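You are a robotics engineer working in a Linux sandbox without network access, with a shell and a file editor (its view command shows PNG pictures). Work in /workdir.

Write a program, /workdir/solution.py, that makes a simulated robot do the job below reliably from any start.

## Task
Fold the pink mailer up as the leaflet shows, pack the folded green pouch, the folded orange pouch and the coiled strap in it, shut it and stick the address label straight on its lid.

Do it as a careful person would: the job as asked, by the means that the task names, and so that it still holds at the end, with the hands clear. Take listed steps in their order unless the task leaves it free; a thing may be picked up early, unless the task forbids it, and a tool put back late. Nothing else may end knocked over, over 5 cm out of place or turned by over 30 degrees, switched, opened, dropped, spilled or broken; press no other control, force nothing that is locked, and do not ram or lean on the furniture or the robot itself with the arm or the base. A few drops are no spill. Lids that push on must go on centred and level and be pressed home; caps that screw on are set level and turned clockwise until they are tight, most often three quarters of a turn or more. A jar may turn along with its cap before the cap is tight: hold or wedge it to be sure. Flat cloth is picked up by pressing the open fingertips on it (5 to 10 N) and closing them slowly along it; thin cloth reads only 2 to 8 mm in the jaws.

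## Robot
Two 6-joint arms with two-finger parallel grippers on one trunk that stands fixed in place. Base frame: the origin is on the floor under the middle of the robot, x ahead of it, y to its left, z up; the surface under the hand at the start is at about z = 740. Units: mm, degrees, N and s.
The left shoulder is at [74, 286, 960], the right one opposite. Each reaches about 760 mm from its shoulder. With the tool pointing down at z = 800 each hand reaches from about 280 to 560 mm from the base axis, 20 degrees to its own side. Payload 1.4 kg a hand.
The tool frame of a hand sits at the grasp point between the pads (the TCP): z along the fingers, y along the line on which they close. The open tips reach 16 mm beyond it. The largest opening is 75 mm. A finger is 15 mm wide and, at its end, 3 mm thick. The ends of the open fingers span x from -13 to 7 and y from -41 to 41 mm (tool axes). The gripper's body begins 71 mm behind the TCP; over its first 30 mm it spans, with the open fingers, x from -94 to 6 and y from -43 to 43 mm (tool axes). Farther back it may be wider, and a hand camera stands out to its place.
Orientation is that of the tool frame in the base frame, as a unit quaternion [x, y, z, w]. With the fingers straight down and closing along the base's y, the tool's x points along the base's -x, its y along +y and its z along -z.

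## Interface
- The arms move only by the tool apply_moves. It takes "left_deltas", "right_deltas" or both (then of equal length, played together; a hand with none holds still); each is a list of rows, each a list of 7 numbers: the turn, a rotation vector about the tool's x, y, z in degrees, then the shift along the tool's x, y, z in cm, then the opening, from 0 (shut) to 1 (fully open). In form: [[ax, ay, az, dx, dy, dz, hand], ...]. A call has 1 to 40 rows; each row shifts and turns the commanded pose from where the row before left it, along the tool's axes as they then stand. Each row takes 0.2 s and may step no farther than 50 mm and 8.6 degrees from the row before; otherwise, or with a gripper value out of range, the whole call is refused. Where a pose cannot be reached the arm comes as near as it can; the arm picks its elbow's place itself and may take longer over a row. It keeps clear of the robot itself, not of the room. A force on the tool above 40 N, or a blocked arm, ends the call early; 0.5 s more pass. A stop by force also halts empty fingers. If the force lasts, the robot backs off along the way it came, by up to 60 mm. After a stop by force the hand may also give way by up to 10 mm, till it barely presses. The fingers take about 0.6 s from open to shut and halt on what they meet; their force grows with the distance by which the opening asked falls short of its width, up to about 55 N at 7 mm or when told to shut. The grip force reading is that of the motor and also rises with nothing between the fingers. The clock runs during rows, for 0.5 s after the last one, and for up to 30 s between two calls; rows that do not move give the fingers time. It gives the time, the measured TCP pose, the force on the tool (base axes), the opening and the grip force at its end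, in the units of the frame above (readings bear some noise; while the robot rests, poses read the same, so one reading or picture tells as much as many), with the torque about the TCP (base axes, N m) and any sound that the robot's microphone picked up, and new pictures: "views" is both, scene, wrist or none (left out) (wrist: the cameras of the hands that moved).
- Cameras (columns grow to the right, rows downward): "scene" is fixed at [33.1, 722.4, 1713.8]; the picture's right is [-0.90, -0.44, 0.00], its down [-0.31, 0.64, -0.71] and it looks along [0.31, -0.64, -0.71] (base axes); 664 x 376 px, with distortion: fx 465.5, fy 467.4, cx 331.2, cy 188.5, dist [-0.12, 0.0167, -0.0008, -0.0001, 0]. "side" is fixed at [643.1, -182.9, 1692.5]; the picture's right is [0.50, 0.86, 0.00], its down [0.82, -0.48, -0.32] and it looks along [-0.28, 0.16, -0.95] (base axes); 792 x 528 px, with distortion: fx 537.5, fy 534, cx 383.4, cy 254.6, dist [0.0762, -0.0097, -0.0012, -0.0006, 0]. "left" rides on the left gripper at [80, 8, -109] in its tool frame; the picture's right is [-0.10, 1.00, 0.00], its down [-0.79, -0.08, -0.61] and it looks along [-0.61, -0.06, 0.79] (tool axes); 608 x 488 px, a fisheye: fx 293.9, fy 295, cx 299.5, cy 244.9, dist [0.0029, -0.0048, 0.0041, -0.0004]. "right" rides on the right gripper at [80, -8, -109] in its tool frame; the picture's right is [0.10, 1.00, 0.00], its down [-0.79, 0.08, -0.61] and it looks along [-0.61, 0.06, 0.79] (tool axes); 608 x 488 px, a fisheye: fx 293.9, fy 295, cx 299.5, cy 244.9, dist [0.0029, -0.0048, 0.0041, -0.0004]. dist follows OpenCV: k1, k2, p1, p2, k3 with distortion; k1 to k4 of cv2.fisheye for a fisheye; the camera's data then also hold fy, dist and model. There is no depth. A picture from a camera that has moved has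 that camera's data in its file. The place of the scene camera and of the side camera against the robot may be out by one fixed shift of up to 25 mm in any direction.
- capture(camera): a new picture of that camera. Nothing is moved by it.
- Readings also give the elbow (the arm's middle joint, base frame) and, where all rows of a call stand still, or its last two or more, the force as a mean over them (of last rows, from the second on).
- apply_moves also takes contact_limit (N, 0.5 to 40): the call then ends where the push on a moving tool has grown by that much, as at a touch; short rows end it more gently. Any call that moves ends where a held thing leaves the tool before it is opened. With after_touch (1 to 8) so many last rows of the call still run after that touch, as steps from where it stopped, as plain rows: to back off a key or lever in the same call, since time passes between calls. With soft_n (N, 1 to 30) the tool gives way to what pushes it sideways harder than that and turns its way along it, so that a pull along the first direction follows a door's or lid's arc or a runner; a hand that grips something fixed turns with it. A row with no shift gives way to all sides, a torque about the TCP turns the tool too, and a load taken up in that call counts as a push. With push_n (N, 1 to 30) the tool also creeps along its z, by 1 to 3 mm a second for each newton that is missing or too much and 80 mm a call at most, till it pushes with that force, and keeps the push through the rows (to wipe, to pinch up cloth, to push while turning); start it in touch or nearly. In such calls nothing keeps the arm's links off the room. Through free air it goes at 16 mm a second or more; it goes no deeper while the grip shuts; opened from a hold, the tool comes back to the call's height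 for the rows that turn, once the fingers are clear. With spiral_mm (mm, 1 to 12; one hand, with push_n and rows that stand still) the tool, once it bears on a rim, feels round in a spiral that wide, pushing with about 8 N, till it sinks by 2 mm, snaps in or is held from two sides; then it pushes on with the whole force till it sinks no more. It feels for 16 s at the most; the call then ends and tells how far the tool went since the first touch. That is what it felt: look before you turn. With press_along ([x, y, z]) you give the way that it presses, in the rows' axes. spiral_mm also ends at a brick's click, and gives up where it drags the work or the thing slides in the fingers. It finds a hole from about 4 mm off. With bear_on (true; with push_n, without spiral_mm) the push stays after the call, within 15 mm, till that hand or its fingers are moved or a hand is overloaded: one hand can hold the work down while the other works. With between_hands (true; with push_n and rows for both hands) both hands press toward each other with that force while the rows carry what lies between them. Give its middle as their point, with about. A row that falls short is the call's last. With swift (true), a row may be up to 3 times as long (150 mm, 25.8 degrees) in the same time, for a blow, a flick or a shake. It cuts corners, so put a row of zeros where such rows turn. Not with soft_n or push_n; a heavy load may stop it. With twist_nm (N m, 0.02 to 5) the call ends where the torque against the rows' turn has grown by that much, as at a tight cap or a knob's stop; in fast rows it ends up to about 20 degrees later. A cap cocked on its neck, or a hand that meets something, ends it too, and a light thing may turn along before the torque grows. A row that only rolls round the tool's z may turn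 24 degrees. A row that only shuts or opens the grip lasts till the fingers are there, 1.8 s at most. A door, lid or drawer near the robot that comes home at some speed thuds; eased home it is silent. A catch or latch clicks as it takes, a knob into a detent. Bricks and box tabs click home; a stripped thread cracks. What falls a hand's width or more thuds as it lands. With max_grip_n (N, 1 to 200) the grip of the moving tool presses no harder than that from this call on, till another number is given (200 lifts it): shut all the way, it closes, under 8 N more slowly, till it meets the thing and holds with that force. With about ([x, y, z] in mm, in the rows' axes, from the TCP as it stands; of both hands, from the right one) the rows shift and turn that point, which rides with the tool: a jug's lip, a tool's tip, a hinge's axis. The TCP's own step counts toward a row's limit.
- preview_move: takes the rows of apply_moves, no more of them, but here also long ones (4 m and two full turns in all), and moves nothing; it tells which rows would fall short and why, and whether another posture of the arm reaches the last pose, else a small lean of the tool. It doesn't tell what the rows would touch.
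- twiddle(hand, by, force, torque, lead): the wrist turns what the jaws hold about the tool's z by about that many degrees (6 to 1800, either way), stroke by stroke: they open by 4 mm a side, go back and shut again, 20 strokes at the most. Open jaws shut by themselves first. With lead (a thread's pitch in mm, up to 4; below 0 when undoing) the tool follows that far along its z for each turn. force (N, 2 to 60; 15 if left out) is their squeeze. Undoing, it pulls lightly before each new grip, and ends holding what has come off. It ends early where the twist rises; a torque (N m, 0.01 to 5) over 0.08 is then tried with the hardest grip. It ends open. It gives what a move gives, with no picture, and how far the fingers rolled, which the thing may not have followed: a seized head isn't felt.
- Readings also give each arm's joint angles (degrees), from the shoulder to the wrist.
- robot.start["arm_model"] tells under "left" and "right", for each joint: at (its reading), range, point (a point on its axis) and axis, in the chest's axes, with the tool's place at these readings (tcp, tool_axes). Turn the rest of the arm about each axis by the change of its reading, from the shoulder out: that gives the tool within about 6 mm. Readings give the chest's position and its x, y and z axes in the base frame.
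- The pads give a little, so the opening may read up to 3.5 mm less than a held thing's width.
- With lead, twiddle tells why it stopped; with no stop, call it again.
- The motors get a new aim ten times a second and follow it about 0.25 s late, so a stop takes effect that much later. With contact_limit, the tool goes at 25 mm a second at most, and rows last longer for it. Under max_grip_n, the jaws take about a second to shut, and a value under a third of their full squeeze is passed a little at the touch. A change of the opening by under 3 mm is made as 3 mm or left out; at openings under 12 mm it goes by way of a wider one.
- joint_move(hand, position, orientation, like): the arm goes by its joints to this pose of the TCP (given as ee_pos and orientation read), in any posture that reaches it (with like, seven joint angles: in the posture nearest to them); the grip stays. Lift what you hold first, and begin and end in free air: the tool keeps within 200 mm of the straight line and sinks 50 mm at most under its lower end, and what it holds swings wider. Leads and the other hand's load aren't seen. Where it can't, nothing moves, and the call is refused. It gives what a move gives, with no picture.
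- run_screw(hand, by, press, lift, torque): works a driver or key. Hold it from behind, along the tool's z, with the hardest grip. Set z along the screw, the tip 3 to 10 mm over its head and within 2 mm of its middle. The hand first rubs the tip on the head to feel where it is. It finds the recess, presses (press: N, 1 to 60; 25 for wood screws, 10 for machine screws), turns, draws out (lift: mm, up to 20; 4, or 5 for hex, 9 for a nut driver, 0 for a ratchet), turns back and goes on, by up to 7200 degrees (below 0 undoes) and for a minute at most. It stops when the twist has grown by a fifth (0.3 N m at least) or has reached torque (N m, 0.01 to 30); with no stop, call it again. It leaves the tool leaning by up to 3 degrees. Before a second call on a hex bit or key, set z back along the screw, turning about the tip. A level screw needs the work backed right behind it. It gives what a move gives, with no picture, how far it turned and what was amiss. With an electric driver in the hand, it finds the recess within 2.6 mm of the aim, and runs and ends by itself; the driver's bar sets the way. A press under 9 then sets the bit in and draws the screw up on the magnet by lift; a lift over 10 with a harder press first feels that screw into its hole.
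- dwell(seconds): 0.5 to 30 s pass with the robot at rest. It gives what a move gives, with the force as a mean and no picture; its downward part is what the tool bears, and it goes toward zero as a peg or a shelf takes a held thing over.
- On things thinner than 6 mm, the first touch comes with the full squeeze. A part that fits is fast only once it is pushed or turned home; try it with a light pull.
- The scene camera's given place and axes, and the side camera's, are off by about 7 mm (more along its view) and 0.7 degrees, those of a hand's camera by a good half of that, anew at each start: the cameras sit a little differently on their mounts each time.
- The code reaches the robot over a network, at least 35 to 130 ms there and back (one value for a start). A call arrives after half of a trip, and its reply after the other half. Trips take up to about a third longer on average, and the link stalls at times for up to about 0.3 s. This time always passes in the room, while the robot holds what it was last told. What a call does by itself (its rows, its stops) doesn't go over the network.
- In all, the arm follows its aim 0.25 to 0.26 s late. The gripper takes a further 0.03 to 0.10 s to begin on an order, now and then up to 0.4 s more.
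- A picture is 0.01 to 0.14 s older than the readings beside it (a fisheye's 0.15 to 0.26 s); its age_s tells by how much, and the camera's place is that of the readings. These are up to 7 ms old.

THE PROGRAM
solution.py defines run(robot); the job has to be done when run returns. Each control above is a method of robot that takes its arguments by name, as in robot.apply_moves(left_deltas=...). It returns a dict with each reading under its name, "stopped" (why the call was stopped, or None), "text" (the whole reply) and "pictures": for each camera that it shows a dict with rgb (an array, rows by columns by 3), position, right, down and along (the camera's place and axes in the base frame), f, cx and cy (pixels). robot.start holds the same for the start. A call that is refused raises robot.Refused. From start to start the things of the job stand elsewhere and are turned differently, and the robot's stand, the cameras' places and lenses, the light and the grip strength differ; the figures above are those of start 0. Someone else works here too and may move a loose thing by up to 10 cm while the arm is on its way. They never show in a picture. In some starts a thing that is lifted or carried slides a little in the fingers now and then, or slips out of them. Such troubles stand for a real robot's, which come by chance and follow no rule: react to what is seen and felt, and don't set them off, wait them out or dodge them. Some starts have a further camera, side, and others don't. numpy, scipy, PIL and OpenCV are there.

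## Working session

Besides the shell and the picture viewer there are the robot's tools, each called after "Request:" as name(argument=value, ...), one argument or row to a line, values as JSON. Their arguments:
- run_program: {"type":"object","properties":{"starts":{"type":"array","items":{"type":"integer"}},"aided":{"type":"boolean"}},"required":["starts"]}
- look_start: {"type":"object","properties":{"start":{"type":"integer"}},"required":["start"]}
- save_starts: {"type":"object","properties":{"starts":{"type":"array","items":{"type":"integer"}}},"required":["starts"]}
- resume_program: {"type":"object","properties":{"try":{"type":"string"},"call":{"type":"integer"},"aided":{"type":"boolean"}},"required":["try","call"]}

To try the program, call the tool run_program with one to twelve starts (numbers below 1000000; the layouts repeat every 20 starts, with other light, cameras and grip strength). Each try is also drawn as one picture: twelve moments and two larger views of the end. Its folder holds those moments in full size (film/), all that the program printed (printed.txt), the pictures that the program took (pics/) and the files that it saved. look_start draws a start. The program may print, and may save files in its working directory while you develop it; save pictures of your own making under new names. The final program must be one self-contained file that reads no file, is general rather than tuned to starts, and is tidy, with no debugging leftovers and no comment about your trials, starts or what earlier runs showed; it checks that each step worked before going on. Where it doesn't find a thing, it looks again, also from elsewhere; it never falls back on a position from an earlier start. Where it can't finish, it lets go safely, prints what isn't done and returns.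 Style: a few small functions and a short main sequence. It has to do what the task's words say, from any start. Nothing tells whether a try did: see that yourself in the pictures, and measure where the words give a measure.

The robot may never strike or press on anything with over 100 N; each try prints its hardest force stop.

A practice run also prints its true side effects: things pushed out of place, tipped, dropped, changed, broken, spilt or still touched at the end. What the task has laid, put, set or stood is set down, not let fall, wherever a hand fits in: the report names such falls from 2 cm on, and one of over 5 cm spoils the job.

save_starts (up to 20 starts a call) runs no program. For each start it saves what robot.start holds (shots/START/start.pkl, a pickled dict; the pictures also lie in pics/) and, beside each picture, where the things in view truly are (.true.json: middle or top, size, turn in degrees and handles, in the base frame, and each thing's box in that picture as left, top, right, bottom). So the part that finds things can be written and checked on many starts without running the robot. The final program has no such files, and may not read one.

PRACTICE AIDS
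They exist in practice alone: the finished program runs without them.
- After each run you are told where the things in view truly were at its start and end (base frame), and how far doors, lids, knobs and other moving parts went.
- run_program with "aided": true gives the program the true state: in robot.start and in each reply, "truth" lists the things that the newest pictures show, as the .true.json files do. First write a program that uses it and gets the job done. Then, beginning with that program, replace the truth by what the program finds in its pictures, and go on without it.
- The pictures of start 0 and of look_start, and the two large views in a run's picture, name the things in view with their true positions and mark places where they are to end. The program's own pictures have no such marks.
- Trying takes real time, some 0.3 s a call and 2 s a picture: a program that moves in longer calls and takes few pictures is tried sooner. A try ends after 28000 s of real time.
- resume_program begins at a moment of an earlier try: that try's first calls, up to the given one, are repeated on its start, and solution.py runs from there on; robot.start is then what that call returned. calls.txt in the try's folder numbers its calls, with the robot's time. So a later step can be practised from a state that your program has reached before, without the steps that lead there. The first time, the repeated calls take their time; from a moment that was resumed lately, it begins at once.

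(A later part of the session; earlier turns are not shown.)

```bash
cd /workdir; ls; ls src; wc src/*; ls runs | tail -20
```

```text
dev
pics
runs
shots
solution.py
src
start0
tmp
a_base.py
b_vision.py
build.sh
c_job.py
d_place.py
devtail.py
e_fold.py
f_close.py
main.py
   326   1779  13264 src/a_base.py
   274   1789  13380 src/b_vision.py
     4     45    306 src/build.sh
   358   2157  18094 src/c_job.py
   284   1969  14953 src/d_place.py
   240   1071   9339 src/devtail.py
   411   2632  19666 src/e_fold.py
   304   1899  14397 src/f_close.py
  1957  12225  93754 src/main.py
  4158  25566 197153 total
069_start4
069_start5
069_start6
069_start7
069_start8
069_start9
070_start1
071_start1
071_start3
071_start9
072_start1
072_start4
072_start6
072_start7
073_start0
073_start1
073_start2
073_start3
073_start4
073_start7
```

```bash
cd /workdir; cat src/e_fold.py
```

```text
# ---------------------------------------------------------------- holding the card

def hold(job, s, u, v, force=20, inward=8, forward=28, camera=NEAR):
    """Press the card down on the table with the shut fingertips."""
    def at(z, push=0):
        return job.way(s, (u, v, CARD + z), lean(inward, forward), camera, force=(0, 0, -push))
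    job.travel(s, at(88))
    job.go(s, at(12))
    job.go(s, at(0), at(0, force), speed=30)


def release(job, s, height=88):
    job.go(s, unloaded(job.arms[s].goal), raised(job.arms[s].goal, height))


def grab(job, s):
    """Hold the tray down by its front wall."""
    def at(z, gap, push=0):
        return job.way(s, (56, -56.6, z), lean(40), OUT, gap, force=(0, 0, -push))
    job.travel(s, at(95, 30))
    job.go(s, at(42, 30))
    job.go(s, *[at(42, 0)] * 4, max_grip_n=200)
    if not 0.8 < job.gap(s) < 8:
        raise Trouble("the front wall is not between the fingers")
    job.go(s, at(42, 0, 12))


def ungrab(job, s):
    way = unloaded(job.arms[s].goal)
    job.go(s, way, way._replace(gap=36), withdrawn(way, 50)._replace(gap=36))


def curl(job, s, point, toward, camera, tilt, force=23, span=71, forward=0):
    """Lift a flap's edge: one finger presses beside its crease, the other grips the edge and tilts up."""
    def at(z, angle, gap, push=0, draw=0):
        along = rot(toward, forward) @ (toward * polar(angle)[1] - Z * polar(angle)[0])
        return job.way(s, (*point, z), along, camera, gap, -push * Z - draw * toward, -toward,
                       share=np.interp(angle, (-3.5, 2.5), (0.25, 1)))

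    job.travel(s, at(70, -3.5, 75), max_grip_n=200)
    for start, end in ((-3.5, -0.5), (-4.5, -1.5), (-3.5, 0.5)):
        job.go(s, at(14, start, 75), max_grip_n=200)
        job.go(s, at(CARD, start, 75), at(CARD, start, 75, force), speed=30)
        job.go(s, *[at(CARD, a, span - 2, force, 2)._replace(gap=span - 11) for a in np.linspace(start, end, 14)], max_grip_n=8)
        gap = job.gap(s)
        if gap > span - 9:
            job.go(s, *[at(CARD, a, gap, force)._replace(gap=span - 19) for a in (2.5, tilt)], spin=18)
            if job.gap(s) > span - 16:
                return
        job.go(s, raised(job.arms[s].goal, 0), raised(job.arms[s].goal, 14))
    raise Trouble("the fingers slid over the card's edge")


def uncurl(job, s):
    way = job.arms[s].goal._replace(gap=75)
    job.go(s, way._replace(load=way.load * 0.8), unloaded(way), raised(way, 60), max_grip_n=200)


def curl_side(job, s, tilt=33, forward=0):
    """Bend the end of a side up a little, so that a finger can get under it later."""
    near = np.clip(300 - job.box[0, 3], 0, 25)
    curl(job, s, (151, near - forward / 1.5), X, NEAR, tilt, forward=forward - near / 3)
    job.wait(1.4, s)
    uncurl(job, s)
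    job.done.add(("curl", s))
    job.angles["inner", s] = 10
    job.look(s)


# ---------------------------------------------------------------- front and back walls

def wall_point(end, angle, radius, off=0):
    """(v, z) of a point this far from a wall's crease, and off its outer face."""
    v, z = WALL_FOOT + radius * polar(angle) + off * polar(angle - 90)
    return end * v, z


def wall_force(end, angle, force):
    return 0, end * force * polar(angle + 90)[0], force * polar(angle + 90)[1]


def felt_angle(job, end):
    """A wall's angle, from the fingertip that presses on it."""
    _, v, z = job.tip(RIGHT)
    return np.degrees(np.arctan2(z - WALL_FOOT[1], end * v - WALL_FOOT[0])) % 360 - 2 * end


def press_over(job, end, at):
    """Press a wall far past upright, harder and harder, so that it springs back to upright."""
    name, angle = WALL[end], 138
    goal = 146 + 4 * sum((name, k) in job.done for k in range(3))
    for force in range(12, 30, 2):
        job.push(RIGHT, [at(angle + 2, force)] * 8, 20, 0)
        if apart(job.arms[RIGHT].true_pose(), job.arms[RIGHT].goal.pose)[0] > 24:
            raise Trouble(f"the finger slid off the {name} wall")
        angle = min(felt_angle(job, end), 156)
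        if angle >= goal:
            break
    job.push(RIGHT, [at(angle, 9)], 40, 0)
    job.wait(2)
    job.done.add((name, (goal - 146) // 4))
    job.angles.update({name: 88, **{(name + " ear", s): -25 for s in job.arms}})


def walls_unsure(end):
    return {WALL[end]: (0, 130), **{(WALL[end] + " ear", s): (-50, 10) for s in (RIGHT, LEFT)}}


def back_way(job, angle, u, radius, leaning, bearing, force=0, off=0, steep=0):
    return job.way(RIGHT, (u, *wall_point(BACK, angle, radius, off)), slant(leaning, bearing),
                   force=wall_force(BACK, angle + steep, force))


def under_lid(job, angle):
    """The finger under the tuck, lifting the back wall and the lid as one."""
    return back_way(job, angle, np.interp(angle, (5, 25), (55, 48)), 198 - max(0, angle - 60) / 3, 62, 30 - angle / 3.2,
                    min(angle / 15, 1.2), min(angle / 10, 5))


def beside_lid(job, angle):
    return [back_way(job, angle, u, radius, leaning, 30 - angle / 3.2, off=5) for u, radius, leaning in ((205, 150, 45), (150, 200, 62))]


def lift_back(job):
    """The left hand tips the back wall up by its ear; the right one gets under the tuck and lifts."""
    job.travel(RIGHT, back_way(job, 35, 190, 150, 45, 30))
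    job.go(RIGHT, back_way(job, 8, 125, 195, 60, 30))
    curl(job, LEFT, (110, 48), Y, OUT, 5, span=66)
    job.go(RIGHT, back_way(job, 2, 100, 198, 62, 30), back_way(job, 3, 56, 198, 62, 30), speed=60)
    uncurl(job, LEFT)
    hold(job, LEFT, 50, max(-35, max(245, job.table.edge + 35) - job.box[0, 3]), inward=25, forward=0, camera=OUT)
    job.go(RIGHT, *[under_lid(job, a) for a in range(5, 81, 5)], speed=100)
    job.wait(1)
    job.go(RIGHT, *[unloaded(under_lid(job, a)) for a in range(75, 24, -10)], *beside_lid(job, 28)[::-1], speed=120)
    release(job, LEFT)
    job.rest(LEFT)
    job.look(RIGHT, {"back": (0, 80)})


def bend_back(job):
    """Fold the back wall far over, with the left hand on the side that lies flat."""
    start, room = max(job.angles["back"] - 10, 10), job.box[0, 3] - 235
    hold(job, LEFT, 152, -15, inward=30, forward=0)
    job.travel(RIGHT, beside_lid(job, start + 15)[0])
    job.go(RIGHT, beside_lid(job, start)[1], unloaded(under_lid(job, start)))
    job.go(RIGHT, *[under_lid(job, a) for a in np.arange(start + 5, 96, 5)], speed=100)

    def over(angle, radius, leaning, off):
        radius = max(48, min(radius, room / -polar(angle)[0]))
        return back_way(job, angle, 10, radius, leaning, 0, 250 / radius, off)

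    job.push(RIGHT, [over(105, 175, 55, 5), over(120, 150, 48, 5), over(135, 130, 42, 5)], 100, 0.6)
    job.push(RIGHT, [over(136, 100, 38, 4), over(137, 70, 34, 3), over(138, 48, 30, 3)], 60, 0.6)
    press_over(job, BACK, lambda angle, force: back_way(job, angle, 10, 48, 30, 0, force, 2, 12))
    job.go(RIGHT, *[back_way(job, *step) for step in (
        (140, 10, 48, 30, 0, 5, 3), (125, 30, 50, 42, 0, 2, 7), (105, 50, 50, 52, 0, 1, 8), (80, 70, 50, 52, 0, 0, 10),
        (70, 120, 50, 52, 0, 0, 22), (70, 190, 80, 45, 10, 0, 22))], speed=80)
    release(job, LEFT)
    job.rest(LEFT)
    job.look(RIGHT, walls_unsure(BACK))


def shove(job, station):
    """Push the mailer forward by its back wall with both hands."""
    def both(*steps):
        forward = np.interp(job.box[0, 3], (260, 320), (20, 34))
        return {s: [job.way(s, (78, v, z), lean(24, forward), OUT, frame=box) for v, z, box in steps] for s in job.arms}
    job.move(both((15, 90, job.box), (30, 16, job.box)))
    job.move(both(*[(56, 16, blend(job.box, station, t)) for t in np.linspace(0, 1, 4)]), 50)
    job.box = station
    job.move(both((25, 20, station), (10, 90, station)))
    job.rest(LEFT)
    job.look(RIGHT, {"back": (50, 110)})


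def lift_front(job):
    """Curl the front wall's edge up, then lift it on with the pad of one finger."""
    def at(angle, radius, grip=0, force=0, forward=28, depth=0):
        v, z = wall_point(FRONT, angle, radius, 1.4)
        push = force * polar(angle + 90) - grip * polar(angle)
        return job.way(RIGHT, (80, v, z), lean(np.interp(angle, (10, 70), (5, 33)), forward), OUT,
                       np.interp(angle, (60, 100), (45, 25)), (0, -push[0], push[1]), -Y, depth)
    job.travel(RIGHT, job.way(RIGHT, (100, -60, 95), lean(0, 5), OUT, 75))
    curl(job, RIGHT, (55, -46), -Y, OUT, 15, force=22)
    job.wait(2)
    uncurl(job, RIGHT)
    job.go(RIGHT, at(60, 80, forward=10, depth=9), at(30, 78, depth=9), at(8, 70, depth=9))
    hold(job, LEFT, 24, 14, 22, 31, 14, OUT)
    job.go(RIGHT, at(8, 60, depth=9), at(8, 60, 5.5, depth=9), speed=25)
    job.go(RIGHT, *[at(a, 60, np.interp(a, (10, 55), (5.5, 0)), min(3.6, (a - 8) / 5), depth=9) for a in (12, 20, 30, 40, 50, 60)], speed=25)
    job.go(RIGHT, *[at(a, 51, 0, 4.5, 30 - (a - 60) / 8) for a in (70, 80, 90, 100)], speed=30)
    job.go(RIGHT, *[at(a, 51, 0, force, 25) for a, force in ((90, 2), (70, 0), (45, 0))], at(45, 80, forward=15), at(75, 110, forward=15), speed=60)
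    release(job, LEFT)
    job.rest(LEFT)
    job.look(RIGHT, {"front": (0, 80)})


def front_way(job, s, angle, force=0, radius=48, off=2.5, steep=0, u=78, inward=34):
    along = lean(np.interp(angle, (45, 90), (20, inward)), np.interp(angle, (45, 90, 140), (24, 36, 26)))
    return job.way(s, (u, *wall_point(FRONT, angle, radius, off)), along, OUT, force=wall_force(FRONT, angle + steep, force))


def bend_front(job):
    """Fold the front wall far over, with the left hand on the base."""
    def at(*arguments, **options):
        return front_way(job, RIGHT, *arguments, **options)
    start = min(job.angles["front"], 70)
    hold(job, LEFT, 18, 28, 19, 31, 17, OUT)
    job.travel(RIGHT, at(75, 0, 105, 14))
    job.go(RIGHT, at(start + 5, 0, 85, 16), at(start, 0, 52, 12))
    job.push(RIGHT, [at(a, min((a - start - 8) / 11, 5), 52, steep=np.interp(a, (70, 100), (0, 15)))
                     for a in np.linspace(start + 10, 135, 9)], share=0.5)
    press_over(job, FRONT, lambda angle, force: at(angle, force, off=1.5, steep=15))
    job.go(RIGHT, at(140, 5), at(120, 2), at(100), at(80), at(70), at(70, 0, 100, 10), speed=60)
    release(job, LEFT)
    job.rest(LEFT)
    job.look(RIGHT, walls_unsure(FRONT))


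def fold_walls(job):
    """Fold the back wall and the front wall up."""
    for s in job.arms:
        until(job, "curl a side", lambda: ("curl", s) in job.done, curl_side, s, tries=4)
    until(job, "lift the back wall", lambda: job.angles["back"] > 18, lift_back, tries=4)
    until(job, "fold the back wall", lambda: job.angles["back"] > 76, bend_back)
    until(job, "move the mailer up", lambda: job.box[0, 3] > job.stations[1][0, 3] - 22, shove, job.stations[1])
    until(job, "lift the front wall", lambda: job.angles["front"] > 22, lift_front, tries=4)
    until(job, "fold the front wall", lambda: job.angles["front"] > 78, bend_front)


# ---------------------------------------------------------------- ears and sides

def fold_ear(job, s, end):
    name = (WALL[end] + " ear", s)
    wall = polar(min(job.angles[WALL[end]], 90) - 2)
    up, inward = np.r_[0, end * wall[0], wall[1]], np.r_[0, -end * wall[1], wall[0]]

    def at(angle, off=5, force=0, height=20, radius=None):
        c, n = polar(angle)
        radial, onward = c * X + n * inward, c * inward - n * X
        radius = radius or np.interp(angle, (-40, 10), (52, 38))
        point = np.array([92.4, end * WALL_FOOT[0], WALL_FOOT[1]]) + height * up + radius * radial - off * onward
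        if end == BACK:
            return job.way(s, point, slant(48, np.interp(angle, (-30, 0, 70, 150), (10, 15, 45, 80))), force=force * onward)
        return job.way(s, point - np.interp(angle, (110, 150), (5, 0)) * onward,
                       slant(42, np.interp(angle, (-30, 0, 50), (15, 5, -2))), OUT, force=force * onward)

    start = np.clip(job.angles[name] - 4, -48, -15)
    job.travel(s, at(start, 14, height=95, radius=90))
    job.go(s, at(start, 16, height=30, radius=70), at(start, 16))
    job.go(s, *[at(a, 5, min(1.6, (a - start) / 15)) for a in np.linspace(start, 150, 19)], speed=70)
    job.wait(2, s)
    job.go(s, *[at(a) for a in (130, 105, 85, 65)], at(55, 15, height=80, radius=65), speed=90)
    job.angles[name] = 86
    job.done.add(name)


def ears_in(job, s):
    return all((wall + " ear", s) in job.done and job.angles[wall + " ear", s] > 45 for wall in WALL.values())


def fold_ears(job, s):
    job.look(s, {(wall + " ear", s): (-50, 90) for wall in WALL.values()})
    hold(job, -s, 38, -16, inward=6, forward=20)
    for end in (BACK, FRONT):
        if job.angles[WALL[end] + " ear", s] < 45 or (WALL[end] + " ear", s) not in job.done:
            fold_ear(job, s, end)
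    release(job, -s)
    job.rest(-s)
    job.look(s, {(wall + " ear", s): (-50, 90) for wall in WALL.values()})


def true_up_walls(job, s):
    """Push the back and the front wall to upright again; their creases keep them there."""
    def back(angle, off=8, u=120, radius=125, force=0):
        return job.way(s, (u, *wall_point(BACK, angle, radius, off)), slant(58, 0), force=wall_force(BACK, angle, force))

    def front(angle, force, radius, off):
        return front_way(job, s, angle, force, radius, off, u=70, inward=20)

    if job.angles["back"] < 88:
        start = job.angles["back"] - 5
        job.travel(s, back(100, 0, 195, 145))
        job.go(s, back(start, 12, 180), back(start, 12))
        job.go(s, back(start + 6), back(94, force=0.5), speed=60)
        job.go(s, back(84), back(82, 12, 180), back(100, 0, 195, 145))
    if job.angles["front"] < 98:
        start = min(job.angles["front"] - 8, 62)
        job.travel(s, front(start, 0, 135, 10))
        job.go(s, front(start, 0, 45, 10))
        job.go(s, front(92, 1, 45, 2), speed=40)
        job.go(s, front(78, 0, 45, 10), front(78, 0, 135, 10))
    job.angles.update(back=max(job.angles["back"], 89), front=max(job.angles["front"], 88))


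def side_names(s):
    return [(name, s) for name in ("outer", "top", "inner")]


def side_point(outer, inner, radius, off):
    """(u, z) of a point on a side's inner wall, this far from its crease and off its lower face."""
    return (95.7, 1.4) + 61.1 * polar(outer) + 6.8 * polar((outer + inner) / 2) + radius * polar(inner) + off * polar(inner - 90)


def prop_side(job, s):
    """Lift a side by its curled end with the pad of one finger, so that it stays half way up."""
    def at(outer, inner, grip=0, force=0, out=0, up=0):
        u, z = side_point(outer, inner, 59, 1.4)
        push = force * polar(inner + 90) - grip * polar(inner)
        return job.way(s, (u + out, -5, z + up), lean(20, 30), NEAR, 45, (push[0], 0, push[1]), X,
                       np.interp(inner, (8, 25, 70), (6, 9, 17)))
    hold(job, -s, 15, -3, inward=10, forward=30)
    job.travel(s, at(0, 8, out=9, up=90))
    job.go(s, at(0, 8, out=9, up=15))
    job.go(s, at(0, 8, out=9), at(0, 8), at(0, 8, 3.5), speed=25)
    job.go(s, *[at(a, b, np.interp(a, (6, 28), (3.5, 0)), min(1.2, a / 5))
                for a, b in ((2, 12), (6, 20), (12, 30), (20, 42), (30, 54), (42, 67))], speed=25)
    job.go(s, *[at(a, a + 26, 0, 1.6) for a in (55, 68, 82)], speed=50)
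    job.go(s, at(60, 78), at(42, 58), at(42, 58, out=8, up=45), speed=80)
    release(job, -s)
    job.rest(-s)
    job.look(s, dict(zip(side_names(s), ((0, 70), (0, 30), (0, 45)))))
    if job.angles["outer", s] < 10 and job.angles["top", s] + job.angles["inner", s] < 12:
        curl_side(job, s, 25, 30)


def raise_side(job, s):
    """Push a propped side on with the shut fingertips, till its outer wall stands."""
    def at(outer, inner, force=0, off=3):
        u, z = side_point(outer, inner, 40, off)
        return job.way(s, (u, 28, z), slant(56, 15 + outer / 3.5), force=force * np.insert(polar(inner + 90), 1, 0))
    outer, _, inner = np.cumsum([job.angles[name] for name in side_names(s)])
    job.travel(s, raised(at(outer, inner, off=55), 85))
    job.go(s, at(outer, inner, off=30), at(outer, inner, off=12))
    job.go(s, *[at(a, b, force) for a, b, force in np.linspace((outer, inner, 1), (90, max(inner, 118), 2), 6)], speed=60)


def roll_side(job, s):
    """Fold a side up and roll it over the ears: one finger backs the outer wall, the other turns the inner one in."""
    def straddle(angle, radius, inward, forward, force=2.5):
        u, z = (95.7, 62.5) + 6.8 * polar((90 + angle) / 2) + radius * polar(angle) + 1.4 * polar(angle - 90)
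        R = rot(Y, inward)
        return job.way(s, (u, 28, z), R @ rot(X, forward) @ -Z, R @ NEAR, min(75, (np.interp(angle, (140, 180), (104, 98.5)) - u) / polar(inward)[0]),
                       force * np.insert(polar(angle + 90), 1, 0), -X)

    def jaws(z, gap, push=0):
        way = job.way(s, (97.5 - max(gap, 9) / 2, 30, z), lean(0, 47), gap=gap)
        return way._replace(load=wrench(way.pose, -push * Z, np.array([6, 0, -71])))

    chain, clicks = side_names(s), job.clicks
    until(job, "lift a side", lambda: job.angles["outer", s] > 28, prop_side, s, tries=4)
    hold(job, -s, 38, -16, inward=6, forward=20)
    true_up_walls(job, s)
    if job.angles["top", s] + job.angles["inner", s] < 65:
        raise_side(job, s)
        job.angles.update(zip(chain, (90, 45, 45)))
        job.push(s, [straddle(120, 40, 50, 34, 2), straddle(140, 40, 48, 37), straddle(160, 40, 42, 40)], 40, 1, 25)
    else:
        swing = job.box @ hinge(np.array([s * 95.7, 0, 1.4]), s * Y, max(0, 92 - job.angles[chain[0]]) * 0.7) @ inv(job.box)
        way = straddle(160, 42, 36, 40, 0)
        way = Way(swing @ way.pose, 75, NO_LOAD)
        job.travel(s, withdrawn(way, 70))
        job.go(s, way, speed=60)
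    job.push(s, [straddle(180, 38, 33, 43)], 40, 1, 25)
    job.push(s, [straddle(200, 41, 24, 45), straddle(220, 45, 12, 47), straddle(236, 48, 3, 47), jaws(17, 36, 1)], 30, 0, 20)
    holder = job.arms[-s].goal
    job.go(-s, holder._replace(load=wrench(holder.pose, -8 * Z)))
    job.go(s, *[jaws(18, gap) for gap in (32, 28, 24, 20, 16)], speed=20)
    job.go(s, jaws(15, 16, 3), jaws(12, 16, 12), speed=15)
    job.go(s, jaws(12, 16, 18), speed=15)
    for grip in (6, 10, 16):
        job.go(s, *[jaws(12, 0, 18)] * 4, max_grip_n=grip)
    for push in (23, 28):
        job.go(s, *[jaws(12, 0, push)] * 3)
    job.go(s, *[jaws(12, 15, 18)] * 3, max_grip_n=200)
    for push in (23, 28):
        job.go(s, *[jaws(11, 15, push)] * 3)
    job.go(s, jaws(12, 15), jaws(17, 30), withdrawn(jaws(17, 30), 75))
    raise SystemExit
    release(job, -s)
    job.rest(-s)
    if job.clicks > clicks:
        job.angles.update(dict.fromkeys(chain + [(wall + " ear", s) for wall in WALL.values()], 90), back=90, front=90)
        job.fixed.update(chain + [(wall + " ear", s) for wall in WALL.values()])
        job.look(s)
    else:
        job.look(s, dict(zip(chain, ((0, 95), (0, 100), (0, 110)))))


def seat_side(job, s):
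    """Press on top of a rolled side, to make its tabs click into their slots."""
    def at(z, push=0):
        return job.way(s, (91, 0, z), lean(5, 20), force=(0, 0, -push))
    job.go(s, at(110), at(78))
    job.go(s, at(64), at(64, 5), speed=20)
    if job.tip(s)[2] > 57:
        job.go(s, at(63.5, 20), speed=20)
    job.go(s, at(64), at(110))


def fold_sides(job):
    """Turn the four ears in, then fold both sides up and roll them over."""
    for s in (RIGHT, LEFT):
        until(job, "fold the ears in", lambda: ears_in(job, s), fold_ears, s)
    for s in (LEFT, RIGHT):
        until(job, "roll a side over", lambda: ("inner", s) in job.fixed, roll_side, s, tries=4)
    job.fixed.update(WALL.values())
    job.angles.update(back=90, front=90)
    job.done.add("tray")
```

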